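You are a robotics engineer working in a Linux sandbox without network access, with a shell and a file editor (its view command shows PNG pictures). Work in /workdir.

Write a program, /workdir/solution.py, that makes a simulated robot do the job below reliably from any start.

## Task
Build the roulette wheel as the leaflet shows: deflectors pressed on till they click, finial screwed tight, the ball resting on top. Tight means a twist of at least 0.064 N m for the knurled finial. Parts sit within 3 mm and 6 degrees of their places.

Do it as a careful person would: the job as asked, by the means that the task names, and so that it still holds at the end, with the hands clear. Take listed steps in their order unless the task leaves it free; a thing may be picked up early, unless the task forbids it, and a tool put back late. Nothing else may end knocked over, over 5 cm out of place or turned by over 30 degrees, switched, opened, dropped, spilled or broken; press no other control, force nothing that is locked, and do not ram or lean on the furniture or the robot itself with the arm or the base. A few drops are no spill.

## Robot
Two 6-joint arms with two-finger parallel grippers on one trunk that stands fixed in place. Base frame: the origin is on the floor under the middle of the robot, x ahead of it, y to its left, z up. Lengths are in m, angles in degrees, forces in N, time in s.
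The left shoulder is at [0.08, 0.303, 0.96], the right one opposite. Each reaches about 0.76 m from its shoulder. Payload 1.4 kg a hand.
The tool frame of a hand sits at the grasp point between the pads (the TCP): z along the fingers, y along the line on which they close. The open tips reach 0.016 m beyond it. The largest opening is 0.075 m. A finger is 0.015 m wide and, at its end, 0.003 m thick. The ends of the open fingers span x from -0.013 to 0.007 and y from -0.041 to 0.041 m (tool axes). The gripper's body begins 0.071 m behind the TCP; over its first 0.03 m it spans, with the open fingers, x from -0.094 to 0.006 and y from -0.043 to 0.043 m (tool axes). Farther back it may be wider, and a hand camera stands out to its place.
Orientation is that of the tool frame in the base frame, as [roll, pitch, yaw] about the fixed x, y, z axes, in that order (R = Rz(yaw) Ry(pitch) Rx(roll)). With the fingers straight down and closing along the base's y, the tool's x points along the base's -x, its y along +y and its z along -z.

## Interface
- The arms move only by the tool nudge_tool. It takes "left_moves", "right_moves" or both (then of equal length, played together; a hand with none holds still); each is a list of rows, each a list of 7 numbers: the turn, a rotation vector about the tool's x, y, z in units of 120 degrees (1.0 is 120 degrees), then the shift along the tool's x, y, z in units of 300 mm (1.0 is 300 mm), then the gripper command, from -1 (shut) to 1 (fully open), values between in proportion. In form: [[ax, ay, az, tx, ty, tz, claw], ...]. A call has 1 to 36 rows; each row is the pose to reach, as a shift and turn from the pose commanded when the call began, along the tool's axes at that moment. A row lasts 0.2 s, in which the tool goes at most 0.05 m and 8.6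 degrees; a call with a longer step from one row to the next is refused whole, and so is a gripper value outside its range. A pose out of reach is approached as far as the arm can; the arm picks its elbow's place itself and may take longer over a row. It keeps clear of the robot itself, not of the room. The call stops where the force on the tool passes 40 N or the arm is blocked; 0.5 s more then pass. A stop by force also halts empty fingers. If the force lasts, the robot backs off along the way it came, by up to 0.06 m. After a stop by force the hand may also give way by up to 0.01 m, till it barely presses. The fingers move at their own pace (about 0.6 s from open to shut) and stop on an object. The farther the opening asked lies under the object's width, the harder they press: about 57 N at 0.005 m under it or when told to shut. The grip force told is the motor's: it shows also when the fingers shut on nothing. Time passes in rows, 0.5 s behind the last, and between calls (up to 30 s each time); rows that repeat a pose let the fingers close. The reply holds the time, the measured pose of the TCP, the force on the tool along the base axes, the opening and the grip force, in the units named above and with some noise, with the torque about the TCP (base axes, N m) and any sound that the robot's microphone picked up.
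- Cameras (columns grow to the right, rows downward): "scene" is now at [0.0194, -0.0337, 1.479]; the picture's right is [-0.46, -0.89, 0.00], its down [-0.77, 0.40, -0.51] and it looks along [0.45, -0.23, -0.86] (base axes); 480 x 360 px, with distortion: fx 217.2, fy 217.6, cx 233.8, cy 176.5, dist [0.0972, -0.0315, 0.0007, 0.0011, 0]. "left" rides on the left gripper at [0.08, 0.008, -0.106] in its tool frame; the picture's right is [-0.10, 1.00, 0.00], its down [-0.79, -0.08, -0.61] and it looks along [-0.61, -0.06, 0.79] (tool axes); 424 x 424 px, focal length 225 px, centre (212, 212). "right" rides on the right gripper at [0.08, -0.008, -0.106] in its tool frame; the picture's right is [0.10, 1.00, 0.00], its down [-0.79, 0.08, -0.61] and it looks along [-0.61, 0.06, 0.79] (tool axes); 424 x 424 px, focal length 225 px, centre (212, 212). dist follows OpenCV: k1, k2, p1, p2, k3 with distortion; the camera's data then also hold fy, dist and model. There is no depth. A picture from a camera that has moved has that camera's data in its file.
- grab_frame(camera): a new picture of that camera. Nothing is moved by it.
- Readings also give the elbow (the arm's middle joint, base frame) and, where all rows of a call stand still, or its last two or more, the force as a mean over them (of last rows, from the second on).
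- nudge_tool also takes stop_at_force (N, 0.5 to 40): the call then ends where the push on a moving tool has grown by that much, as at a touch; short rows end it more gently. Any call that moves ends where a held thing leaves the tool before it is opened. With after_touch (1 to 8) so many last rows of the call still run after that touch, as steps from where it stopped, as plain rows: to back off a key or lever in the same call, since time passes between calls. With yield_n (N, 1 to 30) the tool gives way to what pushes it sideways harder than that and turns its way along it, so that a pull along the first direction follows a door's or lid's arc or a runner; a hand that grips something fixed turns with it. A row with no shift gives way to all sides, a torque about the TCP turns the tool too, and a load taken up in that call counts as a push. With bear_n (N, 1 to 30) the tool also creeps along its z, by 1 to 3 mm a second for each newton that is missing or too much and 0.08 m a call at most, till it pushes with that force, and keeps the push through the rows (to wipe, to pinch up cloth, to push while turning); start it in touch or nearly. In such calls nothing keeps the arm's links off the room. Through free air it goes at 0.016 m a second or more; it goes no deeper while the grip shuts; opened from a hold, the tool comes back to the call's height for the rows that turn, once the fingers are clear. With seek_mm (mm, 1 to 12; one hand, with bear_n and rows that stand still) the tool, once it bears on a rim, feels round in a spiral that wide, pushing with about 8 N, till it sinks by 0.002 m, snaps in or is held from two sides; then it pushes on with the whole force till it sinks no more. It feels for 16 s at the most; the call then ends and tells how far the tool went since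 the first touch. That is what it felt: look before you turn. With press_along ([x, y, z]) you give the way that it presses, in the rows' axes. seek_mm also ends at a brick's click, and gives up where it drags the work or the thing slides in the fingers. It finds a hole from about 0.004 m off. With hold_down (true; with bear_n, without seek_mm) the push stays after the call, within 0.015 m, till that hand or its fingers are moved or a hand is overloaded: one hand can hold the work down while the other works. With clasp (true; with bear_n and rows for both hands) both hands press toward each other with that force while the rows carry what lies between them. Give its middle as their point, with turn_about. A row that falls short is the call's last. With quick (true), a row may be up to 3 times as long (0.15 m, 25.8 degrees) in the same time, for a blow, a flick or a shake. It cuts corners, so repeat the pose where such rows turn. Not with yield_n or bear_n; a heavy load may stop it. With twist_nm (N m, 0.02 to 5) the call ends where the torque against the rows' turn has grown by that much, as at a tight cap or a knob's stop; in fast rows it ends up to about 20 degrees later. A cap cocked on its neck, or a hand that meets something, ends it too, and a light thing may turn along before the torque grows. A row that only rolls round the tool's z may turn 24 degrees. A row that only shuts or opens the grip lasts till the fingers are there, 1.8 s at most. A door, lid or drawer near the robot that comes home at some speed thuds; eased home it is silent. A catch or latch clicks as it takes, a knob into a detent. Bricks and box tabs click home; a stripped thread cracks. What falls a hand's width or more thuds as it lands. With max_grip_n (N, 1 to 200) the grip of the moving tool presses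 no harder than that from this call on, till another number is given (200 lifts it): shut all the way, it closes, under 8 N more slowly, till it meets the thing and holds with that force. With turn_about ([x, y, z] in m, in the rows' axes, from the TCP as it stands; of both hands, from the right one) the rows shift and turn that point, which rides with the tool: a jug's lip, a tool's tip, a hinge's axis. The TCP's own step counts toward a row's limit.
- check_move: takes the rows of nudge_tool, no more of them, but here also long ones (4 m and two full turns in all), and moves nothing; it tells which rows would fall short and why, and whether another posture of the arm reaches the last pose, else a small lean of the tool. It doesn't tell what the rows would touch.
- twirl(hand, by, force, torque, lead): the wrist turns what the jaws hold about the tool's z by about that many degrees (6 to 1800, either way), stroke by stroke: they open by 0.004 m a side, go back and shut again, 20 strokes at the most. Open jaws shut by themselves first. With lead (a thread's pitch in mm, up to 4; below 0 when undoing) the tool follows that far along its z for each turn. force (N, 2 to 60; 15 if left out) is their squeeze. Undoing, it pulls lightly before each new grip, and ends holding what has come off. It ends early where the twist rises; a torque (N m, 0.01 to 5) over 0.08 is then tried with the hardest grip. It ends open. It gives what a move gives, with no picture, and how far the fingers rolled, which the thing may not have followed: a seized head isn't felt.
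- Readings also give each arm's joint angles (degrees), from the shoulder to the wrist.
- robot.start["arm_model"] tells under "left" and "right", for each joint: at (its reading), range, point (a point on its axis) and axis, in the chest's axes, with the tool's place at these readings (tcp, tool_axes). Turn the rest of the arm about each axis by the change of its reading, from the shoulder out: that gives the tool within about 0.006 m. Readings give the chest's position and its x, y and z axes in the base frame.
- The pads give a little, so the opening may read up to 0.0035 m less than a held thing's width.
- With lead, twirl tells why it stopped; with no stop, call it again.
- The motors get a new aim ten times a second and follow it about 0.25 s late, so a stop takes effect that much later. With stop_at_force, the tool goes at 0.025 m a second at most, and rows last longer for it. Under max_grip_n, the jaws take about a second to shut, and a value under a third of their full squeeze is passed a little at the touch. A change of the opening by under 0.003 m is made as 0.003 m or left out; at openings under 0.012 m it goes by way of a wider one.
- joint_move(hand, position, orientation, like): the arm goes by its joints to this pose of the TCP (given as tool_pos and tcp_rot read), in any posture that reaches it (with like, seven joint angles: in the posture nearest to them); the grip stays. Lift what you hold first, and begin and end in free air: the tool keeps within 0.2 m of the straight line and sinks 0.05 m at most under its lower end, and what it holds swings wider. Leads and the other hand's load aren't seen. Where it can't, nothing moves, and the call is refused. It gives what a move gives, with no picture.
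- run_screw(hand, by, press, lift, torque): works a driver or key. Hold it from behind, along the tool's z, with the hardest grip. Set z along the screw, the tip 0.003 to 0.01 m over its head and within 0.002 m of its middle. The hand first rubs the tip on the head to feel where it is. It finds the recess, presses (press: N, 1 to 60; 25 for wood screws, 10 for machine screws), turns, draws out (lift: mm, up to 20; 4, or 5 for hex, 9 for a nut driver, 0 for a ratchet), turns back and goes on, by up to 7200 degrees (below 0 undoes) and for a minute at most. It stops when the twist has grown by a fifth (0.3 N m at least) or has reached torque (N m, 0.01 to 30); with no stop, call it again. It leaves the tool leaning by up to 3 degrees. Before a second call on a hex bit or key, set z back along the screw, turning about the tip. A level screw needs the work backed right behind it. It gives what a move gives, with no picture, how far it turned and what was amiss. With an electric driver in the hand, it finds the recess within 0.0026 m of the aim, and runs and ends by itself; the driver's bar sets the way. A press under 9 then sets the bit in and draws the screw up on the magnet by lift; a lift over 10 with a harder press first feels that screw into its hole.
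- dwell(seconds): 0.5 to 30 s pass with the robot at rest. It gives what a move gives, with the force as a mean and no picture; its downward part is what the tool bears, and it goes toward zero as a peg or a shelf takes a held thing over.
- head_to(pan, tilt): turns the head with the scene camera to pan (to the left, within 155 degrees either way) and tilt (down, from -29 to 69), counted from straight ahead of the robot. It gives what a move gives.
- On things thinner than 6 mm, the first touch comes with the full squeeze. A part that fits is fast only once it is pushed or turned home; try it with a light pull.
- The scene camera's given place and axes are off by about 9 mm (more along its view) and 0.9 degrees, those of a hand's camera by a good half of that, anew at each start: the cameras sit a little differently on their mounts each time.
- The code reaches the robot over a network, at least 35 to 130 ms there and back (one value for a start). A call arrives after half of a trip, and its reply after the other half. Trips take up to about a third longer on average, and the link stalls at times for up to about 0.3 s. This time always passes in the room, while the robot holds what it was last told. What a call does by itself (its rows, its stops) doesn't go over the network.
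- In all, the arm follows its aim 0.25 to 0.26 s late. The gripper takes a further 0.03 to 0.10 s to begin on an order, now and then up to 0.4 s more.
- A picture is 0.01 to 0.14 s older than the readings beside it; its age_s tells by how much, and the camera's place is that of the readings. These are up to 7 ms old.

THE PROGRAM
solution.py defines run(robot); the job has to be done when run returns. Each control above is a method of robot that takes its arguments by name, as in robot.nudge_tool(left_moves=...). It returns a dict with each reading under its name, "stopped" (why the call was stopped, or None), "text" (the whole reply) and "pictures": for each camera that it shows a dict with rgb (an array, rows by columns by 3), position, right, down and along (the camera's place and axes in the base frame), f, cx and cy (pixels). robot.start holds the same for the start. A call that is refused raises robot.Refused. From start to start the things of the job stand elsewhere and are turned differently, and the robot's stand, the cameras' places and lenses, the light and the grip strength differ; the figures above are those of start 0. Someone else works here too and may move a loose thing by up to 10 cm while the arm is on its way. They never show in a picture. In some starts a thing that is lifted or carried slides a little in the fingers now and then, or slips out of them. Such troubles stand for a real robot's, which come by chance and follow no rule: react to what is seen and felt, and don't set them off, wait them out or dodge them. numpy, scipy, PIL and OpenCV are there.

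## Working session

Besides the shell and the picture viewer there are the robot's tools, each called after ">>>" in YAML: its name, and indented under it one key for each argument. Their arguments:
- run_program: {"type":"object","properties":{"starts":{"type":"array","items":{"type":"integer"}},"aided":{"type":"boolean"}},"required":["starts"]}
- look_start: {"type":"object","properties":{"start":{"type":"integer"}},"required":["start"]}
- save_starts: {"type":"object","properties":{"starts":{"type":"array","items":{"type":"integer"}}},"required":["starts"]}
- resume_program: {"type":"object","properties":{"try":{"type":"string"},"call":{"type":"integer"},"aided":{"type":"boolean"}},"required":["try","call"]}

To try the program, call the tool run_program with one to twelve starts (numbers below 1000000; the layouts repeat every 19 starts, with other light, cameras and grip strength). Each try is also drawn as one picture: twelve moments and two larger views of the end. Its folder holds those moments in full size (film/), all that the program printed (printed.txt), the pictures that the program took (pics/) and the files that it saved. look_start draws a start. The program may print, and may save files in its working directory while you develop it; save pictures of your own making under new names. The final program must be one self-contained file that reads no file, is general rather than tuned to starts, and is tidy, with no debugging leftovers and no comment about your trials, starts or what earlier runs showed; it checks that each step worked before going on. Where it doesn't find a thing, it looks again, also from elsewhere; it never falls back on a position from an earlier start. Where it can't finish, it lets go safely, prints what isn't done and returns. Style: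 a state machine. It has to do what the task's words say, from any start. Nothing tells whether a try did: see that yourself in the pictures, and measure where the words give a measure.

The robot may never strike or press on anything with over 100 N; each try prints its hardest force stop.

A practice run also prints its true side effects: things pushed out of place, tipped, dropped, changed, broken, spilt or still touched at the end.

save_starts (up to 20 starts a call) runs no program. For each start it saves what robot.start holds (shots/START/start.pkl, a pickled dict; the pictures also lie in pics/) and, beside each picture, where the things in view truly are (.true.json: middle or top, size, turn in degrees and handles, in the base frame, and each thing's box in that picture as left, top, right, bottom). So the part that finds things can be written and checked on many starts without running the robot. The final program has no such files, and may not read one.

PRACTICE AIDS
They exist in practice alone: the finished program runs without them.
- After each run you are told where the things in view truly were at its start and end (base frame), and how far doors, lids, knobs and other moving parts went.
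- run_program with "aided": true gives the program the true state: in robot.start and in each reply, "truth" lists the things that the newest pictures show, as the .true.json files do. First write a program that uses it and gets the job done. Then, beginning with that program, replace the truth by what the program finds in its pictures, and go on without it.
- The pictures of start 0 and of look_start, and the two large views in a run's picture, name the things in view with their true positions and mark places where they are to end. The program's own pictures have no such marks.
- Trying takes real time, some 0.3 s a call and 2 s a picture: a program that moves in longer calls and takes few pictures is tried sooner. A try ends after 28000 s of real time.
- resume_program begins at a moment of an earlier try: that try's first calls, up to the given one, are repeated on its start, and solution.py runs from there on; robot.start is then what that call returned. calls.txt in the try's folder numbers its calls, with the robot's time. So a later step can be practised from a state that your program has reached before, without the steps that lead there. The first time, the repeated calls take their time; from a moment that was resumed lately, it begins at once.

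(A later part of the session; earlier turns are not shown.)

```bash
cd /workdir; cat src/c_models.py; cat src/a_math.py
```

```text
# ----------------------------------------------------------------- the kit, the leaflet, the hand

QUARTERS = np.arange(4) * math.pi / 2
PEG_RADIUS, PEG_BASE, SHOULDER, SPINDLE_TOP = 104 * MM, 50.4 * MM, 113 * MM, 124 * MM

DISH = Lathe((0, 0), (120, 0), (136, 15), (139, 40), (139, 60), (132, 65), (124.2, 62, 1),
             (122, 53), (87.5, 43.8, -1), (87.5, 8), (0, 8), sides=False)
SPINDLE = Lathe((0, 8), (5, 8), (5, 112), (3, 114), (3, 124), (0, 124), sides=False)
PEGS = [(Lathe((0, -1), (5.55, -1), (5.55, 0, 0), (0, 0)), pose(PEG_RADIUS * level(a) + PEG_BASE * UP))
        for a in QUARTERS]
BOWL = Shape(DISH, SPINDLE, *PEGS)
BARE_BOWL, PEGS_ALONE = Shape(DISH), Shape(*PEGS)
LEAFLET = Shape(Block(box((-210, 210), (-96.5, 96.5), (0,)) + box((-210, 210), (56.5,), (265,)), 0.02))

SPACER = Shape(Lathe((5.1, 0), (11, 0, 0), (11.1, 11.8, 0), (5.1, 11.4, -1)))
BEARING = Shape(Lathe((5, 0), (15, 0), (15, 10, 0), (11.9, 10, 0), (7.4, 10, 0), (4.9, 9.4, 0)))
WHEEL = Shape(Lathe((5, 0), (85, 0, 0), (85, 10, 0), (48.5, 10, 0), (12.2, 10), (12.2, 34, 0), (5, 34, 0)))
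CONE = Shape(Lathe((12.3, 0), (49, 0), (49, 2, 0), (18.3, 16, 0), (17.3, 28, 0), (12.3, 28, 0)))
TURRET = Shape(Lathe((5.2, 0), (18.2, 0, 0), (18.2, 2, 0), (11, 7.4, 0), (11, 21), (14.5, 23.5), (14.5, 25, 0),
                     (5.2, 25, 0)))
CROSS = Shape(
    Lathe((5.4, 0), (11.4, 0, 0), (11.4, 10, 0), (5.4, 10, 0)),
    *[(Lathe((0, 10), (2.3, 10), (2.3, 38), (0, 38)), pose(5.3 * MM * UP, swing_onto(UP, level(a))))
      for a in QUARTERS + math.pi / 4],
    *[(Ball(4.5), pose(41.3 * MM * level(a) + 5.3 * MM * UP)) for a in QUARTERS + math.pi / 4])
COLLAR = Shape(Lathe((5.3, 0), (10, 0, 0), (10.2, 6.9, 0), (5.3, 6.7, 0)))
FINIAL = Shape(Lathe((3, 0, 0), (8.8, 0, 0), (13.05, 2.4, 0), (13.05, 18.3, 0), (9, 24, 0), (5.6, 24, 0), (0, 18),
                     (0, 14), (3, 14)))
BALL = Shape((Ball(8.1, 1), at_mm(0, 0, 8)))
STAND = Shape(Lathe((0, 0), (16, 0), (16, 4, 0), (7.3, 4, 0), (7.3, 12, 0), (0, 9)))


def diamond(length, flank, width, height):
    return box((-length, length), (0,), (height,)) + box((-flank, flank), (-width, width), (height,))


DEFLECTOR = Shape(Block(diamond(12.7, 4.1, 6.2, 0) + diamond(12.7, 4.1, 6.2, 7) + diamond(9.3, 2.9, 4.4, 10.3)))

# The hand, in the tool's frame; a finger's y counts from its pad.
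FULL_OPENING, TIP = 0.075, 0.016
FINGER = Block([(6.4, 0, 16), (6.4, 3, 16), (-7.2, 0, 16), (-7.2, 3, 16), (6, 7.5, -11), (6, 23, -48),
                (9.4, 22, -56), (6, 0, -56), (-62, 0, -48), (-62, 20, -52)])
FINGER_LINES = np.array([[(5.8, 3.2, 13.4), (5.8, 6.8, -6.8)], [(5.8, 8.7, -13.8), (5.85, 21.25, -44.0)],
                         [(6.6, 22.45, -49.1), (9.0, 21.3, -54.2)], [(3.0, -0.4, 14.25), (-4.5, -0.2, 14.4)],
                         [(-9.6, -0.05, 11.75), (-40.3, 1.5, -23.4)]]) * MM
PALM_LINE = np.array([(4.4, -19, -75), (4.6, 34, -75)]) * MM
PALM = Block(box((-94, 6), (-46, 46), (-58, -101)), 8 * MM)
MOTOR = Block(box((-74, -14), (-30, 30), (-101, -200)), 15 * MM)
CAMERA = Block(box((103.5,), (-10, 10), (-124, -136)) + box((92,), (-24, 24), (-110, -140))
               + box((70,), (-28, 28), (-100, -140)), 8 * MM)
CAMERA_BAR = Block(box((-14, 80), (-12, 12), (-110, -122)), 10 * MM)


def sides(points, opening):
    """Points of one finger, for both fingers."""
    return [(points + [0, opening / 2, 0]) * [1, sign, 1] for sign in (1, -1)]


def hand_points(opening):
    return np.vstack(sides(FINGER.points, opening) + [b.points for b in (PALM, MOTOR, CAMERA, CAMERA_BAR)]
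                     + [grid(np.arange(-80, 0, 14), np.arange(-35, 36, 14), [-68]) * MM])


@dataclass(eq=False)
class Thing:
    """A shape at a place: on the table, or relative to the arm or thing that carries it."""
    shape: Shape
    place: np.ndarray = None
    carrier: object = None
    name: str = 'bowl'

    @property
    def pose(self):
        return self.carrier.pose @ self.place if self.carrier else self.place

    @property
    def centre(self):
        return apply(self.pose, self.shape.centre[None])[0]

    def local(self, points):
        T = self.pose
        return (points - pos(T)) @ axes(T)

    def hides(self, points, eye):
        return self.shape.hides(self.local(points), self.local(eye))

    def hand_over(self, carrier):
        T = self.pose
        self.carrier, self.place = carrier, inv(carrier.pose) @ T if carrier else T


def clearance(points, things, enough=0.03):
    """The least distance from the things for each set of points, told up to `enough`."""
    least = np.full(points.shape[:-1], float(enough))
    for thing in things:
        near = norm(points - thing.centre) < thing.shape.reach + enough
        if near.any():
            least[near] = np.minimum(least[near], thing.shape.distance(thing.local(points[near])))
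    return least.min(-1)


def orange(image):
    """From 0 to 1: how much a colour is that of light wood."""
    r, g, b = np.moveaxis(image, -1, 0)
    return np.clip(np.minimum((g - b) / 0.15, (r - g) / 0.12) / (r + 25), 0, 1) * np.clip(r / 70, 0, 1)


def brass(image):
    r, g, b = np.moveaxis(image, -1, 0)
    return np.clip(np.minimum(g - b - 0.8 * (r - g), 2 * (r - g) + g - b) / (r + 15) / 0.22 - 0.25, 0, 1)


def red(image):
    r, g, b = np.moveaxis(image, -1, 0)
    return np.clip(np.minimum((r - 2 * g + np.minimum(g, b)) / 0.25, (r - b) / 0.15 - 1.3 * (r + 25)) / (r + 25), 0, 1)


def green(image):
    r, g, b = np.moveaxis(image, -1, 0)
    return np.clip((g - np.maximum(r, b)) / (g + 25) / 0.15 - 0.3, 0, 1)


def white(image):
    return np.log(image.min(-1) + 10) / 1.2


def jagged(image):
    """Bare metal has no colour of its own, but it shows corners and glints."""
    light = cv2.GaussianBlur(np.log(image.mean(-1) + 30), (0, 0), 0.8)
    corners = np.sqrt(np.maximum(cv2.cornerMinEigenVal(light, 5), 0))
    glint = cv2.dilate(light, np.ones((9, 9))) - cv2.medianBlur(np.uint8(40 * light), 41) / 40
    return np.clip((corners - 2 * np.median(corners)) / 0.04, 0, 1) * np.clip(glint / 0.12 - 0.4, 0, 1)


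@dataclass(eq=False)
class Kind:
    """A kind of part: how it looks, how it is held and where it goes.  Lengths are given in mm."""
    name: str
    shape: Shape
    paint: object          # its colour,
    ring: tuple            # and the radius and height of a circle on it that shows this colour
    least: float           # the score from which a fit counts
    width: float           # between the fingers
    lows: tuple            # how far above its base the fingertips may be
    seat: float            # the height of its base in the bowl
    gate: float = 124      # the top of what it goes over
    copies: int = 36       # in how many turns it looks alike
    yaws: tuple = (0,)     # the ways to grip it within one such turn, in degrees
    leans: tuple = ()      # how else than flat it may lie, in degrees
    floors: tuple = (0,)   # how high above the table it may rest

    def __post_init__(self):
        self.ring, self.width, self.lows, self.seat, self.gate, self.floors = (
            np.multiply(length, MM) for length in (self.ring, self.width, self.lows, self.seat, self.gate, self.floors))
        self.period = 2 * math.pi / self.copies
        self.radius, self.height = norm(self.shape.points[:, :2]).max(), self.shape.points[:, 2].max()
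        pitches = [*range(-35, 63, 4)] + [-90, -70, -50, 75, 90, 105, 120] * (90 in self.leans)
        self.yaw, self.pitch, low = (grid(self.yaws, pitches, self.lows) * [DEG, DEG, 1]).T
        self.sideways = abs(self.pitch - 13 * DEG) > 50 * DEG    # only for a part that lies on its side
        R, edge = hand_axes(self.yaw, self.pitch), 3 * MM * np.clip(self.pitch / (20 * DEG), -1, 1) * ~self.sideways
        rise = np.where(self.sideways, self.height / 2, low + (6.8 * MM - abs(edge)) * abs(np.sin(self.pitch)))
        tips = np.outer(rise, UP) - edge[:, None] * R[..., 0] + 6 * MM * self.sideways[:, None] * R[..., 2]
        self.pinch = low - self.lows[0]
        self.drop = max(0.0, 0.046 - self.seat - self.lows[0])    # any deeper, the spindle would meet the palm
        self.turns = upright((0, 0, 0), np.arange(self.copies) * self.period)
        self.grasps = self.turns[:, None] @ pose(tips - TIP * R[..., 2], R)

    def rests(self, place, flat):
        """The poses in which it may lie at a place on the table: flat, or else leaning."""
        yaws = np.arange(0, self.period - DEG, 12 * DEG) if self.copies > 1 else [0]
        leaning = np.multiply(self.leans, DEG), np.arange(12) * 30 * DEG
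        lean, yaw, floor = grid(*(([0], yaws) if flat else leaning), self.floors).T
        R = rot(np.outer(yaw, UP)) @ rot(np.outer(lean, [0, 1, 0]))
        T = pose(place - R @ self.shape.centre, R)
        return raised(T, TABLE + floor - apply(T, self.shape.points)[..., 2].min(-1))


# The plainest come first: what is found is masked in the search for the rest.
KINDS = {kind.name: kind for kind in (
    Kind('wheel', WHEEL, red, (62, 10), 0.38, 24.4, (16, 27), 30, copies=1, yaws=tuple(range(0, 360, 10))),
    Kind('cone', CONE, orange, (30, 10), 0.65, 35, (18,), 40, gate=64, leans=(9,)),
    Kind('turret', TURRET, brass, (9, 13), 0.4, 28, (14,), 68, leans=(9, 24, 90)),
    Kind('finial', FINIAL, brass, (7, 12), 0.4, 26.2, (5,), 113, leans=(24, 90)),
    Kind('bearing', BEARING, red, (10, 10), 0.55, 30, (2.5,), 20),
    Kind('collar', COLLAR, red, (7.5, 7), 0.65, 20, (2,), 104),
    Kind('ball', BALL, white, (3, 16), 1.15, 16, (4.5,), 134.8, gate=134.8, floors=(10, 0)),
    Kind('spacer', SPACER, white, (8, 12), 0.8, 22, (2.5,), 8, leans=(90,)),
    Kind('cross', CROSS, jagged, (9, 10), 0.3, 22.8, (2.5,), 93, copies=4),
    Kind('deflector', DEFLECTOR, jagged, (5, 7), 0.24, 12.4, (2,), 50.2, gate=56.2, copies=2, yaws=(0, 36, -36)))}


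class Part(Thing):
    def __init__(self, kind):
        super().__init__(kind.shape)
        self.kind, self.name = kind, kind.name
        self.grasp = self.gripped = None
        self.inspected, self.tried = False, []    # looked at closely where it lies; the closing lines tried there

    @property
    def askew(self):
        return tilt_of(self.pose) > 4 * DEG and self.name != 'ball'
"""Builds the roulette wheel of the leaflet.

Lengths are in metres and angles in radians.  A pose is a 4 x 4 matrix; "true" poses are those in
the table's frame, as the cameras measure them, "read" poses those that the motors report.
"""
import math
from dataclasses import dataclass
from enum import Enum

import cv2
import numpy as np
from scipy.spatial import ConvexHull
from scipy.spatial.transform import Rotation

MM = 1e-3
DEG = math.pi / 180
TABLE = 0.735
UP = np.array([0.0, 0.0, 1.0])


# ------------------------------------------------------------------------------------ geometry

def norm(v):
    return np.linalg.norm(v, axis=-1)


def unit(v):
    return v / (norm(v)[..., None] + 1e-12)


def dot(a, b):
    return (a * b).sum(-1)


def wrap(angle, period=2 * math.pi):
    return (angle + period / 2) % period - period / 2


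def heading(v):
    return np.arctan2(v[..., 1], v[..., 0])


def level(angle):
    """The horizontal unit vector with this heading."""
    return np.stack([np.cos(angle), np.sin(angle), np.zeros_like(angle, float)], -1)


def rot(vector):
    vector = np.array(vector, float)
    return Rotation.from_rotvec(vector.reshape(-1, 3)).as_matrix().reshape(*vector.shape, 3)


def rotvec(R):
    return Rotation.from_matrix(R.reshape(-1, 3, 3).copy()).as_rotvec().reshape(R.shape[:-1])


def pose(p=(0, 0, 0), R=np.eye(3)):
    p = np.asarray(p, float)
    T = np.zeros(np.broadcast_shapes(p.shape[:-1], R.shape[:-2]) + (4, 4))
    T[..., :3, :3], T[..., :3, 3], T[..., 3, 3] = R, p, 1
    return T


def pos(T):
    return T[..., :3, 3]


def axes(T):
    return T[..., :3, :3]


def inv(T):
    R = np.swapaxes(axes(T), -1, -2)
    return pose(-(R @ T[..., :3, 3:])[..., 0], R)


def apply(T, points):
    return points @ np.swapaxes(axes(T), -1, -2) + T[..., None, :3, 3]


def moved(T, step):
    """T shifted by step[:3] and turned about its own origin by step[3:], in the outer axes."""
    step = np.asarray(step, float)
    return pose(pos(T) + step[..., :3], rot(step[..., 3:]) @ axes(T))


def gap(A, B):
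    """The step that takes pose B to pose A."""
    return np.concatenate([pos(A) - pos(B), rotvec(axes(A) @ np.swapaxes(axes(B), -1, -2))], -1)


def raised(T, height):
    return pose(pos(T) + np.multiply.outer(height, UP), axes(T))


def upright(p, yaw=0.0):
    return pose(p, rot(np.multiply.outer(yaw, UP)))


def tilt_of(T):
    return math.acos(np.clip(T[2, 2], -1, 1))


def hand_axes(yaw, pitch):
    """Fingers down, then tipped by pitch towards the heading yaw; the camera is on the other side."""
    yaw, pitch = np.broadcast_arrays(np.asarray(yaw, float), np.asarray(pitch, float))
    y = level(yaw + math.pi / 2)
    z = np.sin(pitch)[..., None] * level(yaw) - np.cos(pitch)[..., None] * UP
    return np.stack([np.cross(y, z), y, z], -1)


def grid(*ranges):
    return np.stack(np.meshgrid(*ranges, indexing='ij'), -1).reshape(-1, len(ranges))


def steps(reach, step):
    count = round(reach / step)
    return np.arange(-count, count + 1) * step


def spread(shift, turn):
    return np.repeat([shift, turn], 3).astype(float)


# ---------------------------------------------------------------------------------- kinematics

class Chain:
    """One arm's six joints: swing, shoulder, elbow, wrist pitch, wrist yaw and roll."""
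    SHOULDER, UPPER, FORE, ELBOW_BEND, WRIST = 0.02, 0.264, 0.2523, 13.77 * DEG, 0.0741
    TOOL, CAMERA = np.array([0.044, 0.0, 0.1663]), np.array([0.1, 0.0, -0.125])
    LOW = np.array([-140, -88, 17, -88, -88, -118]) * DEG
    HIGH = np.array([140, 118, 175, 88, 88, 118]) * DEG
    MASSES = np.array([1.4, 1.0, 0.8, 0.9])

    def __init__(self, base):
        self.base = np.asarray(base, float)

    def frames(self, q):
        """The tool's pose, a point on each joint's axis, and the axes."""
        out, side = level(q[..., 0]), level(q[..., 0] + math.pi / 2)

        def along(angle):
            return np.sin(angle)[..., None] * out + np.cos(angle)[..., None] * UP

        shoulder = self.base + self.SHOULDER * out
        elbow = shoulder + self.UPPER * along(q[..., 1])
        wrist = elbow + self.FORE * along(q[..., 1] + q[..., 2] - self.ELBOW_BEND)
        link = along(q[..., 1:4].sum(-1))
        centre = wrist + self.WRIST * link
        hinge = np.cross(link, side)
        z = np.cos(q[..., 4:5]) * link + np.sin(q[..., 4:5]) * side
        x = -np.cos(q[..., 5:]) * hinge - np.sin(q[..., 5:]) * np.cross(z, hinge)
        R = np.stack([x, np.cross(z, x), z], -1)
        points = np.stack([self.base + 0 * out, shoulder, elbow, wrist, centre, centre], -2)
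        joints = np.stack([UP + 0 * out, side, side, side, hinge, z], -2)
        return pose(centre + R @ self.TOOL, R), points, joints

    def forward(self, q):
        return self.frames(q)[0]

    def jacobian(self, q):
        T, points, joints = self.frames(q)
        return np.hstack([np.cross(joints, pos(T) - points), joints]).T

    def weight_torques(self, q):
        T, points, joints = self.frames(q)
        p = np.moveaxis(points, -2, 0)
        centres = [(p[1] + p[2]) / 2, (p[2] + p[3]) / 2, p[4], (2 * p[4] + pos(T)) / 3]
        torques = np.zeros(q.shape)
        for centre, mass, last in zip(centres, self.MASSES, (2, 3, 4, 6)):
            torques[..., :last] -= 9.81 * mass * dot(np.cross(centre[..., None, :] - points, UP), joints)[..., :last]
        return torques

    def inverse(self, T):
        """Joint angles with the elbow up; out of reach, the elbow's angle leaves its range."""
        x, z = T[..., :3, 0], T[..., :3, 2]
        centre = pos(T) - axes(T) @ self.TOOL - self.base
        swing = heading(centre)
        out, side = level(swing), level(swing + math.pi / 2)
        lean = np.arctan2(dot(z, out), z[..., 2]) % (2 * math.pi)
        r = dot(centre, out) - self.SHOULDER - self.WRIST * np.sin(lean)
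        h = centre[..., 2] - self.WRIST * np.cos(lean)
        cosine = (r * r + h * h - self.UPPER ** 2 - self.FORE ** 2) / (2 * self.UPPER * self.FORE)
        bend = np.arccos(np.clip(cosine, -1, 1))
        shoulder = np.arctan2(r, h) - np.arctan2(self.FORE * np.sin(bend),
                                                 self.UPPER + self.FORE * np.cos(bend))
        elbow = bend + self.ELBOW_BEND - np.maximum(cosine - 1, 0)
        hinge = unit(np.cross(z, side))
        roll = np.arctan2(-dot(x, np.cross(z, hinge)), -dot(x, hinge))
        yaw = np.arcsin(np.clip(dot(z, side), -1, 1))
        return np.stack([swing, shoulder, elbow, lean - shoulder - elbow, yaw, roll], -1)

    def slack(self, q):
        """How far the joints are from the ends of their ranges, or from taking the camera to the shoulder."""
        room = norm(apply(self.forward(q), self.CAMERA[None])[..., 0, :] - self.base) - 0.125
        return np.minimum(np.minimum(q - self.LOW, self.HIGH - q).min(-1), room / 0.2)

    @staticmethod
    def strain(q):
        """A cost for a nearly straight elbow, at which the joints' friction reads as a great force."""
        return (np.maximum(52 * DEG - q[..., 2], 0) / (16 * DEG)) ** 2
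```

```bash
cd /workdir; cat src/d_vision.py
```

```text
# -------------------------------------------------------------------------------------- vision

def sample(image, pixels):
    """Bilinear values of an image at an array of (column, row) positions."""
    flat = pixels.reshape(-1, 2).astype(np.float32)
    padded = np.vstack([flat, np.zeros((-len(flat) % 1024 + 1024, 2), np.float32)]).reshape(-1, 1024, 2)
    values = cv2.remap(image, padded, None, cv2.INTER_LINEAR, borderMode=cv2.BORDER_REPLICATE)
    return values.reshape(padded.size // 2, -1)[:len(flat)].reshape(*pixels.shape[:-1], values.size // len(padded) // 1024)


class View:
    """A picture with the pose of its pinhole camera."""

    def __init__(self, rgb, camera, focal, centre):
        self.image = rgb.astype(np.float32)
        self.camera, self.focal, self.centre = camera, focal, np.asarray(centre, float)
        self.open = np.zeros(rgb.shape[:2], np.uint8)
        self.open[3:-3, 3:-3] = 1
        self.fields = {}
        self.grain = 1.5 * np.median(np.abs(cv2.Laplacian(self.image, cv2.CV_32F))) / 4.5

    @property
    def eye(self):
        return pos(self.camera)

    def project(self, points):
        local = (points - self.eye) @ axes(self.camera)
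        return local[..., :2] / np.maximum(local[..., 2:], 1e-3) * self.focal + self.centre

    def land(self, pixels, height):
        """Where the rays of these pixels meet a level plane."""
        flat = (np.asarray(pixels, float) - self.centre) / self.focal
        rays = np.concatenate([flat, np.ones_like(flat[..., :1])], -1) @ axes(self.camera).T
        return self.eye + rays * (height - self.eye[2]) / np.minimum(rays[..., 2:], -1e-3)

    def cover(self, points, margin=2):
        """Leaves out the part of the picture that the convex hull of these points takes up."""
        hull = cv2.convexHull(np.int32(np.clip(self.project(points), -9999, 9999).round()))
        cv2.fillConvexPoly(self.open, hull, 0)
        cv2.polylines(self.open, [hull], True, 0, 2 * margin + 1)

    def cover_shape(self, shape, T, margin=3):
        for solid, place in shape.solids:
            points = apply(T @ place, solid.points)
            points = points[(points - self.eye) @ self.camera[:3, 2] > 0.02]
            if len(points):
                self.cover(points, margin)
        self.fields = {}

    def shows(self, pixels):
        return sample(self.open, pixels)[..., 0] > 0

    def in_sight(self, points, others):
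        seen = self.shows(self.project(points))
        for other in others:
            seen[seen] = ~other.hides(points[seen], self.eye)
        return seen

    def takes_in(self, places, within=0.46):
        """Which places of the table it sees from near and steeply enough to tell small things."""
        near = norm(places - self.eye) < min(within, 2 * (self.eye[2] - TABLE))
        return near & (abs(self.project(places) - self.centre).max(-1) < self.centre.max())

    def field(self, blur):
        """The direction of the edge at each pixel, as its doubled angle, whatever the contrast."""
        if blur not in self.fields:
            gx, gy = (cv2.Sobel(self.image, cv2.CV_32F, *d, scale=0.125) for d in ((1, 0), (0, 1)))
            xx, yy, xy = dot(gx, gx), dot(gy, gy), dot(gx, gy)
            energy = cv2.GaussianBlur(xx + yy, (0, 0), 1.5) + 2 + 4 * self.grain ** 2
            angles = np.dstack([xx - yy, 2 * xy]) * (self.open / energy)[..., None]
            self.fields[blur] = cv2.GaussianBlur(angles.astype(np.float32), (0, 0), blur)
        return self.fields[blur]

    def outline(self, shape, T, others=(), every=2.5, whole=False):
        """The edges that the shape shows at this pose, in its own frame, `every` pixels apart."""
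        eye = (self.eye - pos(T)) @ axes(T)
        edges = shape.edges(eye, every * norm(eye - shape.centre) / self.focal)
        return edges if whole else edges[self.in_sight(apply(T, edges[:, :3]), others)]

    def trace(self, edges, T):
        """Pixels and normals of the edges; a normal points to the brighter side, where known."""
        pixels = self.project(apply(T, edges[:, :3]))
        along = unit(self.project(apply(T, edges[:, :3] + 1e-4 * edges[:, 3:6])) - pixels)
        return pixels, along[..., ::-1] * [1, -1] * np.where(edges[:, 6:] < 0, -1, 1)

    def agreement(self, pixels, normals, blur):
        """From -1 to 1: how well the picture's edges run along the given ones."""
        f, (x, y) = sample(self.field(blur), pixels), np.moveaxis(normals, -1, 0)
        return f[..., 0] * (x * x - y * y) + f[..., 1] * 2 * x * y

    def score(self, edges, T, blur=0.7):
        return self.agreement(*self.trace(edges, T), blur).sum(-1) / max(len(edges), 1)

    def score_shifts(self, edges, T, shifts, blur):
        normals = self.trace(edges, T)[1]
        pixels = self.project(apply(T, edges[:, :3]) + shifts[:, None])
        return self.agreement(pixels, normals, blur).sum(-1) / max(len(edges), 1)

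    def edge_offsets(self, pixels, normals, sided, reach):
        """How far along each normal the likeliest edge lies, and its strength."""
        span = np.arange(-reach - 1.5, reach + 1.51, 0.25)
        line = pixels[:, None] + span[:, None] * normals[:, None]
        across = normals[:, None, ::-1] * [1, -1]
        profile = sum(sample(self.image, line + k * across) for k in (-1, 0, 1)) / 3
        change, span = profile[:, 6:] - profile[:, :-6], span[3:-3]
        strength = np.where(sided[:, None] & (change.sum(-1) < 0), 0, norm(change))
        peak = np.zeros(strength.shape, bool)
        peak[:, 2:-2] = (strength[:, 2:-2] >= strength[:, 1:-3]) & (strength[:, 2:-2] > strength[:, 3:-1])
        best = np.argmax(peak * np.sqrt(strength) * np.exp(-0.5 * (span / (0.8 * reach)) ** 2), 1)
        rows, found = np.arange(len(best)), best > 0
        a, b, c = (strength[rows, np.maximum(best, 2) + k] for k in (-2, 0, 2))
        return span[best] + 0.5 * np.clip(0.5 * (a - c) / np.minimum(a - 2 * b + c, -1e-6), -1, 1), b * found

    def equations(self, edges, T, reach):
        """Linear equations for the step that lays the edges on the picture's."""
        pixels, normals = self.trace(edges, T)
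        offsets, strength = self.edge_offsets(pixels, normals, edges[:, 6] != 0, reach)
        points = apply(T, edges[:, :3])
        depth = (points - self.eye) @ self.camera[:3, 2]
        slope = np.column_stack([self.focal * normals, -dot(normals, pixels - self.centre)])
        slope = (slope / depth[:, None]) @ axes(self.camera).T
        weights = strength ** 2 / (strength ** 2 + (4 + 4 * self.grain) ** 2)
        return np.hstack([slope, np.cross(points - pos(T), slope)]), offsets, weights


@dataclass
class Fit:
    pose: np.ndarray
    covariance: np.ndarray
    score: float
    count: int


def fit(sights, start, prior, covariance, reaches, others=(), noise=0.5):
    """Refines a pose on the edges in (view, shape) pairs, from a prior pose and its covariance."""
    T, known = start, np.linalg.inv(covariance)
    total = known
    for reach in reaches:
        outlines = [(view, view.outline(shape, T, others)) for view, shape in sights]
        if sum(len(edges) for _, edges in outlines) < 8:
            return Fit(start, covariance, 0.0, 0)
        J, offsets, weights = map(np.concatenate, zip(*[view.equations(edges, T, reach)
                                                        for view, edges in outlines if len(edges)]))
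        step = np.zeros(6)
        for scale in np.linspace(1, 0.3, 4) * reach:
            w = weights / (1 + ((offsets - J @ step) / scale) ** 2) / noise ** 2
            total = known + (J.T * w) @ J
            step = np.linalg.solve(total, J.T @ (w * offsets) + known @ gap(prior, T))
        T = moved(T, step)
    score = sum(view.score(edges, T) * len(edges) for view, edges in outlines) / len(J)
    return Fit(T, np.linalg.inv(total), float(score), len(J))


def search(view, shape, prior, covariance, others=(), count=1200):
    """The pose that fits best within the prior's spread: draws, keeps the best and draws round them."""
    size = view.focal * shape.reach / norm(view.eye - pos(prior))
    edges = view.outline(shape, prior, others, every=np.clip(size / 15, 2, 9))
    if len(edges) < 8:
        return Fit(prior, covariance, 0.0, 0)
    sizes, directions = np.linalg.eigh(covariance)
    root = (directions * np.sqrt(np.maximum(sizes, 0))).T
    draws = np.random.default_rng(0).normal(size=(count, 6))
    blur = float(np.clip(view.focal * math.sqrt(np.trace(covariance[:2, :2])) / norm(view.eye - pos(prior)) / 5, 1, 3))
    kept = np.zeros((1, 6))
    for scale in (1.6, 0.5, 0.2, 0.08):
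        tried = np.resize(kept, draws.shape) + scale * draws
        scores = view.score(edges, moved(prior, tried @ root), round(max(1, blur * min(2 * scale, 1))))
        kept = tried[np.argsort(0.004 * dot(tried, tried) - scores)[:count // 40]]
    return fit([(view, shape)], moved(prior, kept[0] @ root), prior, covariance, (2.5, 1.5, 1.5), others)


def misreading(eye, thing, distrust=1):
    """The covariance of what a picture gets wrong about a thing, above all a small one's distance."""
    ray = thing.centre - eye
    blur = 0.3 * norm(ray) / 225
    covariance = variances(spread(blur, blur / thing.shape.reach))
    covariance[:3, :3] += np.outer(ray, ray) * (distrust * blur / thing.shape.reach) ** 2
    return covariance


def variances(*sigmas):
    return np.diag(np.hstack(sigmas) ** 2)


def standing(shift, turn):
    """The covariance of a pose that rests flat on the table."""
    return variances([shift, shift, 0.2 * MM, 0.1 * DEG, 0.1 * DEG, turn])


def camera_of(picture):
    R = np.column_stack([picture['right'], picture['down'], picture['along']])
    return pose(picture['position'], Rotation.from_matrix(R).as_matrix())


def head_view(picture):
    f, centre = picture['f'], np.array([picture['cx'], picture['cy']]) - 0.5
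    lens = np.array([[f, 0, centre[0]], [0, picture.get('fy', f), centre[1]], [0, 0, 1]])
    square = np.array([[f, 0, centre[0]], [0, f, centre[1]], [0, 0, 1]])
    rgb = cv2.undistort(picture['rgb'], lens, np.asarray(picture.get('dist', np.zeros(5))), None, square)
    return View(rgb, camera_of(picture), f, centre)


def fit_mount(nominal, views):
    """The camera's pose on the hand, from the fingers' edges in its views."""
    sights = []
    for view in views:
        lines = np.vstack(sides(FINGER_LINES, view.opening) + [PALM_LINE[None]])
        sights.append((View(view.image, np.eye(4), view.focal, view.centre), Shape(Wire(apply(inv(nominal), lines)))))
    shifts = grid(steps(9 * MM, MM), steps(9 * MM, MM), steps(24 * MM, 1.5 * MM))
    scores = sum(view.score_shifts(view.outline(shape, np.eye(4), every=7), np.eye(4), shifts, 1.5)
                 for view, shape in sights[:3])
    found = fit(sights, pose(shifts[scores.argmax()]), np.eye(4), variances(spread(8 * MM, 0.4 * DEG)),
                (3, 2, 1.5, 1.5))
    return nominal @ inv(found.pose), found.score


def spot_bowl(view):
    """The bowl in a picture from afar: a ring of light wood, dark within and without."""
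    places = grid(np.arange(0.1, 1.0, 0.008), np.arange(-1.0, 1.0, 0.008), [TABLE])
    places = places[view.shows(view.project(places))]
    wood = (orange(view.image) * view.open).astype(np.float32)

    def share(radius, height):
        ring = radius * level(np.arange(24) * math.pi / 12) + height * UP
        return sample(wood, view.project(places[:, None] + ring)).mean((1, 2))

    scores = share(0.106, 0.052) - (share(0.06, 0.045) + share(0.155, 0.06)) / 2
    T = pose(places[scores.argmax()])
    found = fit([(view, BOWL)], T, T, variances([0.03, 0.03, 2 * MM], [0.01] * 3), (3, 2, 1.5))
    return pos(found.pose), scores.max()


def spot_leaflet(view, bowl):
    """The leaflet behind the bowl: a bright leaning rectangle that faces it."""
    light = np.log(view.image.min(-1) + 20).astype(np.float32)
    u, v = grid(np.linspace(-1, 1, 9), np.linspace(-1, 1, 7)).T
    rim = np.maximum(abs(u), abs(v)) == 1

    def face(grow):
        up = 0.5 + v[rim] * (0.5 + grow / 0.306)
        return np.column_stack([u[rim] * (0.21 + grow), 0.153 * up - 0.0965, 0.265 * up])

    def contrast(T, width):
        inner, outer = (sample(light, view.project(apply(T, face(g))))[..., 0] for g in (-width, width))
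        return np.clip(inner - outer, -0.3, 0.8).mean(-1)

    yaw, aside, back = grid(heading(bowl) - math.pi / 2 + steps(100, 4) * DEG,
                            steps(0.21, 0.015), np.arange(0.24, 0.44, 0.015)).T
    T = upright(bowl + aside[:, None] * level(yaw) + back[:, None] * level(yaw + math.pi / 2), yaw)
    best = T[contrast(T, 0.016).argmax()]
    for size, width in ((0.005, 0.009), (0.002, 0.005)):
        x, y, yaw = grid(steps(4, 1), steps(4, 1), steps(4, 1)).T * size
        T = moved(best, np.column_stack([x, y, 0 * x, 0 * x, 0 * x, 4 * yaw]))
        scores = contrast(T, width)
        best = T[scores.argmax()]
    return best, scores.max()


def overlap(view, kind, T):
    """How well a kind's colour fills its outline at this pose, and nothing else near it."""
    shape, eye = kind.shape, (view.eye - pos(T)) @ axes(T)
    screen = shape.reach * grid(steps(1.4, 0.1), steps(1.4, 0.1), [-1])
    screen = shape.centre + screen @ swing_onto(UP, eye - shape.centre).T
    screen = screen[view.shows(view.project(apply(T, screen)))]
    inside, paint = shape.hides(screen, eye), kind.paint(sample(view.image, view.project(apply(T, screen))))
    if inside.all() or not inside.any():
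        return 0.0
    painted = paint > (np.median(paint[inside]) + np.median(paint[~inside])) / 2
    return (inside & painted).sum() / (inside | painted).sum()


def judged(view, kind, found):
    """Bare metal is known by its edges alone, so these must fit better where it is than beside it.

    The brass parts have much the same edges, but differ in their outlines.
    """
    if kind.paint is brass and found.count:
        found.score += 2 * (overlap(view, kind, found.pose) - 0.75)
    if kind.paint is jagged and found.count:
        beside = 0.012 * level(np.arange(48) * 7.5 * DEG)
        found.score -= max(view.score_shifts(view.outline(kind.shape, found.pose), found.pose, beside, 0.7).max(), 0)
    return found


def likely_places(view, kind, count):
    """Places on the table that have more of a kind's colour than their surroundings."""
    paint, ring = np.float32(kind.paint(view.image)), level(np.arange(20) * math.pi / 10)
    places = grid(view.eye[0] + steps(0.36, 3 * MM), view.eye[1] + steps(0.36, 3 * MM), [TABLE])
    places = places[view.takes_in(places)]

    def mean(radius):
        pixels = view.project(places[:, None] + radius * ring + kind.ring[1] * UP)
        shown = view.shows(pixels)
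        return (sample(paint, pixels)[..., 0] * shown).sum(1) / np.maximum(shown.sum(1), 1), shown.mean(1)

    (inner, inner_shown), (outer, outer_shown) = mean(kind.ring[0]), mean(kind.radius + 8 * MM)
    contrast = (inner - outer) * (inner_shown > 0.55) * (outer_shown > 0.25)
    for _ in range(count):
        if contrast.max(initial=0) > 0.4:
            place = places[contrast.argmax()]
            contrast[norm(places - place) < np.clip(kind.radius, 0.02, 0.04)] = 0
            yield place


def spot_part(view, kind, place):
    """The best fit of a kind of part near a place, however it rests there."""
    span = np.clip(0.6 * kind.shape.reach, 7 * MM, 15 * MM)
    shifts = grid(steps(span, 1.2 * MM), steps(span, 1.2 * MM), [0])
    every = np.clip(view.focal * kind.shape.reach / norm(view.eye - place) / 8, 2, 9)

    def coarse(T):
        scores = view.score_shifts(view.outline(kind.shape, T, every=every, whole=True), T, shifts, 1.0)
        return scores.max(), pose(pos(T) + shifts[scores.argmax()], axes(T))

    def fine(T, lean):
        found = fit([(view, kind.shape)], T, T, variances([4 * MM, 4 * MM, 3 * MM, lean, lean, 10 * DEG]),
                    (2.5, 1.5, 1.5))
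        found.score *= min(1, found.count / (0.7 * len(view.outline(kind.shape, found.pose, whole=True))))
        return judged(view, kind, found)

    def best(flat):
        starts = sorted(map(coarse, kind.rests(place, flat)), key=lambda start: -start[0])
        return max((fine(T, (1 if flat else 8) * DEG) for _, T in starts[:2]), key=lambda found: found.score)

    flat = best(True)
    leaning = best(False) if kind.leans else flat
    return leaning if leaning.score > flat.score + 0.1 and tilt_of(leaning.pose) > 4 * DEG else flat


def green_pocket(view, T):
    """Where the green pocket lies on a wheel at this pose; None if it does not show."""
    angles = np.arange(360) * DEG
    pixels = view.project(apply(T, np.multiply.outer([0.056, 0.061, 0.066], level(angles)) + 10 * MM * UP))
    share = (green(sample(view.image, pixels)) * view.shows(pixels)).mean(0)
    near = abs(wrap(angles - angles[:, None])) < 8 * DEG
    sums = near @ share
    return heading((share * near[sums.argmax()]) @ level(angles)) if sums.max() > 4 else None
```

```bash
cd /workdir; cat dev/dbg.py; cat dev/rp.py; cat dev/xb.py; cat dev/lg.sh; cat dev/sm.py; cat dev/th.py; ls dev
```

```text
import pickle, time, traceback
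np.set_printoptions(linewidth=200,suppress=True,precision=2)
class Rec:
    def __init__(s,robot): s.r=robot; s.start=robot.start; s.Refused=robot.Refused; s.log=[]; s.pics=0; s.marks=[]
    def __getattr__(s,name):
        def call(**kw):
            try: rep=getattr(s.r,name)(**kw)
            except s.Refused as e: s.log.append((name,kw,{'refused':str(e)},None)); raise
            if name!='grab_frame': rep={k:v for k,v in rep.items() if k!='pictures'}
            s.log.append((name,kw,rep,None))
            if name=='grab_frame': rep['pictures'][kw['camera']]['call']=len(s.log)
            if rep.get('heard'): print('   HEARD',rep['heard'],'call',len(s.log))
            if rep.get('stopped'): print('   STOPPED',str(rep['stopped'])[:80],'call',len(s.log))
            return rep
        return call
_print=print
_LOG=open('log.txt','w')
def print(*a): _print(*a,file=_LOG,flush=True)
def show_truth(robot,name):
    T=[r for n,kw,r,_ in robot.log if n=='grab_frame'][-1].get('truth') or []; bw=[t for t in T if 'bowl' in t['name']]
    for t in T:
        if name in t['name'] and bw and norm(np.subtract(t['centre'],bw[0]['centre'])[:2])<0.15:
            B=upright([*bw[0]['centre'][:2],TABLE],bw[0]['yaw']*DEG); print('  TRUTH',t['name'],(np.array(t['centre'])-pos(B))@axes(B)*1e3,'yaw',t['yaw']-bw[0]['yaw'],'tilt',t['tilt'])
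_verify=Builder.on_verify
def _v(self):
    name=self.carry.part.name
    try: return _verify(self)
    finally: show_truth(self.robot,name)
Builder.on_verify=_v
_accept=Bench.accept
def _a(self,view,thing,found,*a,**k):
    ROBOT.marks.append((view.call,thing.name,view.camera,thing.pose,found.pose,found.score)); global _CALL; _CALL=view.call
    r=_accept(self,view,thing,found,*a,**k); _CALL=None; return r
Bench.accept=_a; _CALL=None
_held=Bench.see_held
def _h(self,view,*a,**k):
    p=view.arm.held; T=p.pose; r=_held(self,view,*a,**k); ROBOT.marks.append((view.call,p.name,view.camera,T,p.pose,0.0)); return r
Bench.see_held=_h
_init=HandView.__init__
def _i(self,arm,picture): _init(self,arm,picture); self.call=picture.get('call',0)
HandView.__init__=_i
def trace(*items):
    if items[0]=='STATE': items+=('cpu',int(time.process_time()))
    print(*[f'{x:.2f}' if isinstance(x,float) else x for x in items],f'#{_CALL or len(ROBOT.log)}')
def run(robot):
    global ROBOT,B
    ROBOT=Rec(robot); B=Builder(ROBOT)
    try: B.run()
    except Exception: print(traceback.format_exc()); _print(traceback.format_exc()[-400:])
    _print('left',[k.name for k,_ in B.todo],'cpu',int(time.process_time()))
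    pickle.dump((robot.start,ROBOT.log,ROBOT.marks),open('log.pkl','wb'))
"""replay(run, upto): runs the run's own program on its logged replies; returns the namespace"""
import pickle,os,sys,glob
class Stop(BaseException): pass
class Fake:
    class Refused(Exception): pass
    def __init__(s,start,log,upto): s.start=start; s.log=log; s.k=0; s.upto=upto
    def __getattr__(s,name):
        def call(**kw):
            if s.k>=min(s.upto,len(s.log)): raise Stop()
            n,_,rep,_=s.log[s.k]; s.k+=1
            assert n==name,(n,name,s.k)
            if 'refused' in rep: raise s.Refused(rep['refused'])
            return rep
        return call
def rundir(r): return sorted(glob.glob(f'/workdir/runs/*_start{r}'))[-1] if str(r).isdigit() else f'/workdir/runs/{r}'
def replay(run,upto=10**9):
    d=rundir(run); start,log,_=pickle.load(open(d+'/log.pkl','rb'))
    src=open(d+'/solution.py').read(); src=src[:src.index('import pickle, time')]+open('/workdir/dev/dbg.py').read()
    w='/tmp/rp/'+os.path.basename(d); os.makedirs(w,exist_ok=True); os.chdir(w); ns={'__name__':'__main__'}; exec(compile(src,'sol','exec'),ns)
    try: ns['run'](Fake(start,log,upto))
    except Stop: pass
    os.chdir('/workdir'); return ns
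if __name__=='__main__':
    ns=replay(sys.argv[1],int(sys.argv[2]) if len(sys.argv)>2 else 10**9); d=rundir(sys.argv[1])
    pickle.dump(ns['ROBOT'].marks,open(d+'/marks.pkl','wb')); os.system(f'cp /tmp/rp/{os.path.basename(d)}/log.txt {d}/log2.txt')
import numpy as np
from scipy.spatial.transform import Rotation
np.set_printoptions(linewidth=200,suppress=True,precision=2)
class X:
    def __init__(s,robot,side='right',name='bearing',claw=-1): s.r=robot; s.side=side; s.name=name; s.rep=robot.start; s.claw=claw
    def R(s): return Rotation.from_euler('xyz',s.rep[s.side+'_tcp_rot'],degrees=True).as_matrix()
    def go(s,d=(0,0,0),turn=(0,0,0),n=2,tag='',**kw):
        R=s.R(); v=np.array(d)*1e-3@R; w=np.array(turn)@R
        rows=[[*(w*(k+1)/n/120),*(v*(k+1)/n/0.3),s.claw] for k in range(n)]
        s.rep=s.r.nudge_tool(**{s.side+'_moves':rows},**kw); s.show(tag or str(d))
    def show(s,tag):
        t=[(x['centre'],x['yaw'],x['tilt']) for x in s.rep.get('truth') or [] if s.name in x['name']]
        b=[(x['centre'][2]) for x in s.rep.get('truth') or [] if 'bowl' in x['name']]
        print(tag,t,b,s.rep[s.side+'_tool_pos'][2],s.rep[s.side+'_force'],s.rep['stopped'] and s.rep['stopped'][:30],s.rep.get('heard') or '')
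#!/bin/bash
# lg.sh start from to [regex]
d=$(ls -d /workdir/runs/*start$1 | tail -1); [ -d /workdir/runs/$1 ] && d=/workdir/runs/$1
awk -v a=$2 -v b=$3 '{n=split($0,x,"#"); if (n>1) k=x[n]+0; if (k>=a && k<=b) print}' $d/log.txt | grep -E "${4:-.}" | sed -E 's/ +/ /g; s/\[ /[/g' | cut -c1-${W:-150}
"""sm.py runprefix: compact summary of each run's log"""
import sys,glob,re,os
for d in sorted(glob.glob(f'/workdir/runs/{sys.argv[1]}*'),key=lambda d:(d.split('/')[-1][:3],int(d.split('start')[-1]))):
    if not os.path.exists(d+'/log.txt'): continue
    L=open(d+'/log.txt').read().split('\n'); out=[]; dabs=0; carry=''
    for l in L:
        w=l.split()
        if not w: continue
        if w[0]=='carry': carry=f"{w[1][:4]}{'' if len(w)<6 else '/'+w[3][0]+w[4].split('.')[0]}"
        elif w[0]=='dab': dabs+=1
        elif w[0]=='STATE':
            if dabs: out[-1]+=f'x{dabs}'; dabs=0
            if w[1]=='FIT': out.append(carry)
            elif w[1]=='SET_DOWN': out.append('('+carry+')')
            elif w[1] in('SEARCH','SURVEY','FIND_BOWL'): out.append(w[1][:4]+w[-1])
        elif w[0] in ('STOPPED','Traceback') or w[0].endswith(':') or w[0] in('The','No','Not'): out.append('<'+l.strip()[:90]+'>')
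        elif w[0]=='HEARD' and 'snap' not in l and 'click' not in l: out.append('<'+l.strip()[:50]+'>')
    print(os.path.basename(d),' '.join(out))
"""th.py rundir name from to: truth of a thing per call"""
import sys,pickle,glob,numpy as np
np.set_printoptions(linewidth=200,suppress=True,precision=1)
d=sys.argv[1]
d=f'/workdir/runs/{d}' if '_' in d else sorted(glob.glob(f'/workdir/runs/*start{d}'))[-1]
s,log,marks=pickle.load(open(d+'/log.pkl','rb'))
last=None
for k,(n,kw,r,_) in enumerate(log,1):
    if int(sys.argv[3])<=k<=int(sys.argv[4]):
        T=r.get('truth') or []
        b=[t for t in T if 'bowl' in t['name']]
        for t in T:
            if sys.argv[2] in t['name']:
                line=(t['centre'],t['yaw'],t['tilt'],b and (b[0]['centre'],b[0]['yaw'],b[0]['tilt']))
                if line!=last: print(k,n,*line,r.get('right_force'),r.get('right_ft_torque'))
                last=line
aid.py
ba.py
bak
bowl_fit.pkl
bowlba.py
close.pkl
cq.py
data.py
dbg.py
det.py
det.sh
ds.py
e1.py
e2.py
e3.py
e4.py
e5.py
e6.py
edges.py
eng.py
env.py
errfit.py
g.sh
grip_fit.pkl
grip_obs.pkl
gripba.py
gripba2.py
hd.py
kin.py
lg.sh
lib0.py
mkset.py
mv.py
only_defl.py
only_survey.py
ov.py
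p.py
prof.py
rec.py
replay.py
rp.py
sets
sight.pkl
slam.py
sm.py
sv.py
t1.py
t10.py
t11.py
t12.py
t13.py
t2.py
t20.py
t21.py
t22.py
t23.py
t24.py
t25.py
t26.py
t27.py
t28.py
t29.py
t3.py
t30.py
t31.py
t32.py
t33.py
t34.py
t35.py
t4.py
t5.py
t6.py
t7.py
t8.py
t9.py
t_kin.py
th.py
tr.py
x1.py
x10.py
x2.py
x3.py
x4.py
x5.py
x6.py
x7.py
x8.py
x9.py
xb.py
zoom.py
```

```bash
cd /workdir; W=170 dev/lg.sh 0 425 470 2>/dev/null | head -120; ls runs/040_start0 runs/041_start0
```

```text
runs/040_start0:
calls.txt
film
film.png
log.pkl
log.txt
pics
printed.txt
solution.py

runs/041_start0:
calls.txt
film
film.png
printed.txt
solution.py
```

```bash
cd /workdir; W=170 dev/lg.sh 040_start0 425 475 | head -90; python3 dev/th.py 040_start0 cross 430 470; cat runs/041_start0/solution.py | tail -30; cat runs/041_start0/printed.txt | head -30
```

```text
held 0.69 144 [-3.04 0.39 -0.8 -0.02 1.74 0.04] #428
see bowl 1.33 136 3.18 [-0.49 -0.56 1.19 0.01 -0.1 -0.17] #428
aligned 43.00 [0.04 -0.07 -0.19 0.1 -0.18 0.14] #429
held 0.72 148 [-2.65 -0.02 -0.38 0.03 0.74 -0.71] #430
see bowl 1.45 133 1.54 [0.27 0.77 -0.02 0. -0.08 0.06] #430
held 0.70 143 [-3.62 0.34 -1.06 -0. 0.15 0.11] #439
see bowl 1.43 146 2.33 [-0.77 0.08 -0.36 0.1 0. -0.02] #439
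dab 0 [0.94 0.84 26.14] [-0. 0. 0.] [-0.6 0.4 -0.1] #439
rests [0.94 0.84 26.14] #439
held 0.70 143 [-3.53 0.38 -1.08 -0.03 0.3 0.13] #440
see bowl 1.51 138 0.76 [-0.13 -0.01 -0.03 0.05 -0.07 -0.01] #440
aligned 25.00 [0.29 -0.05 -0.21 0.02 0.07 -0.06] #445
wriggle 13.00 [0.88 -0.11 17.9 ] [0.3 0.1 2.6] #446
lower 2.90 [1.15 -0.1 17.41] [1.6 -0.3 9.3] snap None #447
lower 2.90 [1.63 -0.87 17.25] [-1. 0.4 7.2] snap None #448
lower 2.90 [0.87 -0.45 17.13] [1.3 0.3 7.4] snap None #449
held 0.65 150 [-2.83 0.86 -1.03 0.08 0.06 -1.86] #450
see bowl 1.50 139 3.00 [-0.1 -0.57 -1.03 0.05 -0.01 -0.1 ] #450
aligned 25.00 [0.14 -0.19 0.43 -0.13 -0.22 -0.03] #454
wriggle 13.00 [0.32 -0.21 18.55] [2. -1. 2.9] #455
lower 3.55 [0.4 -0.23 17.84] [1.5 0.1 10. ] snap None #456
lower 1.55 [1.03 -1.03 17.63] [1.3 -0.2 8.9] snap None #457
lower 1.55 [0.55 -0.53 17.64] [1.9 0.6 6.5] snap None #458
held 0.61 148 [-2.51 0.08 -0.43 -0.1 1.39 -0.68] #459
see bowl 1.52 136 1.07 [-0.02 -0.28 -0.49 0.05 -0.04 -0.05] #459
aligned 25.00 [0.01 -0.15 0.35 -0.12 -0.17 -0.1 ] #461
wriggle 13.00 [-0.2 -0.22 17.83] [-0.4 0.2 2.2] #462
lower 2.83 [-0.09 -0.1 17.11] [-0.1 0.5 6.7] snap None #463
lower -1.17 [0.55 -0.88 16.75] [0.9 -0.3 9. ] snap None #464
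lower -1.17 [-0.18 -0.04 16.7 ] [-1.3 0.3 7.3] snap None #465
held 0.69 148 [-2.93 0.89 -1.06 0.15 -0.04 -1.84] #466
see bowl 1.47 139 2.20 [-0.31 -0.11 -0.76 0.09 -0.03 -0.13] #466
aligned 25.00 [0.36 0.23 -0.02 0.06 0.16 -0.02] #469
wriggle 13.00 [0.72 -0.48 18.85] [1.5 0.5 2.5] #470
lower 3.85 [0.99 -0.4 18.1 ] [1.5 0.1 9.3] snap None #471
lower -2.15 [1.82 -1.28 17.49] [0.4 0.1 9.8] snap None #472
lower -2.15 [0.88 -0.32 17.35] [-0.3 1. 9.4] snap None #473
held 0.59 143 [-3.58 0.33 -1. -0.08 0.23 0.17] #474
see bowl 1.50 138 1.92 [-0.06 0.06 -0.8 0.06 -0.05 -0. ] #474
430 grab_frame [0.43, -0.384, 0.878] -180.0 1 ([0.434, -0.383, 0.797], -90.0, 0) None None
431 nudge_tool [0.432, -0.383, 0.87] 180.0 0 ([0.434, -0.383, 0.797], -90.0, 0) [-0.9, 0.1, -1.6] [0.03, -0.02, -0.01]
433 nudge_tool [0.432, -0.382, 0.869] 180.0 0 ([0.434, -0.383, 0.797], -90.0, 0) [-1.1, -0.3, -1.6] [0.01, 0.01, -0.03]
435 nudge_tool [0.432, -0.383, 0.87] 180.0 0 ([0.434, -0.383, 0.797], -90.0, 0) [1.6, 0.0, -1.3] [-0.02, 0.02, 0.0]
436 nudge_tool [0.432, -0.382, 0.87] 180.0 0 ([0.434, -0.383, 0.797], -90.0, 0) [-0.1, 0.3, -0.9] [0.02, 0.01, -0.01]
438 nudge_tool [0.431, -0.382, 0.861] 180.0 1 ([0.434, -0.383, 0.797], -90.0, 0) [-0.6, 0.4, -0.1] [-0.02, 0.02, -0.01]
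441 nudge_tool [0.431, -0.383, 0.858] -180.0 1 ([0.434, -0.383, 0.797], -90.0, 0) [1.1, -0.6, -0.3] [0.0, 0.01, 0.0]
442 nudge_tool [0.431, -0.383, 0.86] -180.0 1 ([0.434, -0.383, 0.797], -90.0, 0) [1.3, -0.5, -0.6] [0.04, -0.04, 0.0]
443 nudge_tool [0.431, -0.383, 0.86] -179.0 1 ([0.434, -0.383, 0.797], -90.0, 0) [-0.4, 0.8, -0.5] [-0.02, -0.01, 0.0]
444 nudge_tool [0.431, -0.383, 0.86] -180.0 1 ([0.434, -0.383, 0.797], -90.0, 0) [1.1, 0.5, -0.8] [0.01, -0.04, 0.02]
446 nudge_tool [0.431, -0.383, 0.853] -180.0 1 ([0.434, -0.383, 0.797], -90.0, 0) [0.3, 0.1, 2.6] [0.02, -0.06, 0.01]
448 nudge_tool [0.432, -0.384, 0.853] -165.0 1 ([0.434, -0.383, 0.797], -90.0, 0) [-1.0, 0.4, 7.2] [0.04, -0.05, -0.03]
449 nudge_tool [0.431, -0.383, 0.853] -179.0 1 ([0.434, -0.383, 0.797], -90.0, 0) [1.3, 0.3, 7.4] [0.05, -0.04, -0.02]
451 nudge_tool [0.431, -0.383, 0.86] 179.0 2 ([0.434, -0.383, 0.797], -90.0, 0) [-4.9, 1.3, -0.3] [0.02, -0.02, 0.01]
452 nudge_tool [0.431, -0.383, 0.856] 178.0 2 ([0.434, -0.383, 0.797], -90.0, 0) [-1.0, 0.8, -1.2] [0.0, 0.01, 0.01]
454 nudge_tool [0.432, -0.384, 0.86] 178.0 1 ([0.434, -0.383, 0.797], -90.0, 0) [-1.7, 0.0, -0.6] [-0.01, -0.01, 0.02]
455 nudge_tool [0.431, -0.383, 0.853] 178.0 1 ([0.434, -0.383, 0.797], -90.0, 0) [2.0, -1.0, 2.9] [0.03, -0.06, 0.04]
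457 nudge_tool [0.432, -0.385, 0.853] -167.0 1 ([0.434, -0.383, 0.797], -90.0, 0) [1.3, -0.2, 8.9] [0.04, -0.05, -0.04]
458 nudge_tool [0.431, -0.384, 0.853] 179.0 1 ([0.434, -0.383, 0.797], -90.0, 0) [1.9, 0.6, 6.5] [0.08, -0.05, 0.05]
460 nudge_tool [0.431, -0.383, 0.858] 179.0 1 ([0.434, -0.383, 0.797], -90.0, 0) [-0.5, 0.4, -1.7] [-0.03, -0.04, -0.03]
461 nudge_tool [0.431, -0.383, 0.86] 180.0 0 ([0.434, -0.383, 0.797], -90.0, 0) [1.2, -0.2, -0.7] [0.0, 0.01, 0.01]
462 nudge_tool [0.431, -0.382, 0.853] -180.0 0 ([0.434, -0.383, 0.797], -90.0, 0) [-0.4, 0.2, 2.2] [0.03, -0.02, 0.02]
463 nudge_tool [0.431, -0.382, 0.853] 180.0 0 ([0.434, -0.383, 0.797], -90.0, 0) [-0.1, 0.5, 6.7] [0.0, -0.07, 0.0]
464 nudge_tool [0.432, -0.384, 0.853] -166.0 0 ([0.434, -0.383, 0.797], -90.0, 0) [0.9, -0.3, 9.0] [0.06, -0.03, -0.03]
465 nudge_tool [0.431, -0.383, 0.853] -180.0 1 ([0.434, -0.383, 0.797], -90.0, 0) [-1.3, 0.3, 7.3] [0.01, -0.07, 0.06]
467 nudge_tool [0.431, -0.383, 0.86] 179.0 2 ([0.434, -0.383, 0.797], -90.0, 0) [-0.9, 0.9, -0.6] [0.0, -0.01, 0.01]
468 nudge_tool [0.431, -0.383, 0.858] 178.0 2 ([0.434, -0.383, 0.797], -90.0, 0) [-1.1, 0.2, -0.7] [-0.01, -0.01, 0.03]
469 nudge_tool [0.431, -0.383, 0.859] 178.0 2 ([0.434, -0.383, 0.797], -90.0, 0) [3.0, 0.2, -0.4] [-0.02, 0.01, -0.04]
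470 nudge_tool [0.432, -0.384, 0.853] 178.0 2 ([0.434, -0.383, 0.797], -90.0, 0) [1.5, 0.5, 2.5] [-0.01, -0.02, 0.02]
import os
def run(robot):
    print(os.getcwd(), os.path.exists('/workdir/runs/040_start0/log.pkl'), os.listdir('.'))
/workdir/runs/041_start0 True ['.link', 'solution.py', 'printed.txt']ls: cannot access '/workdir/runs/*start040_start0': No such file or directory
```

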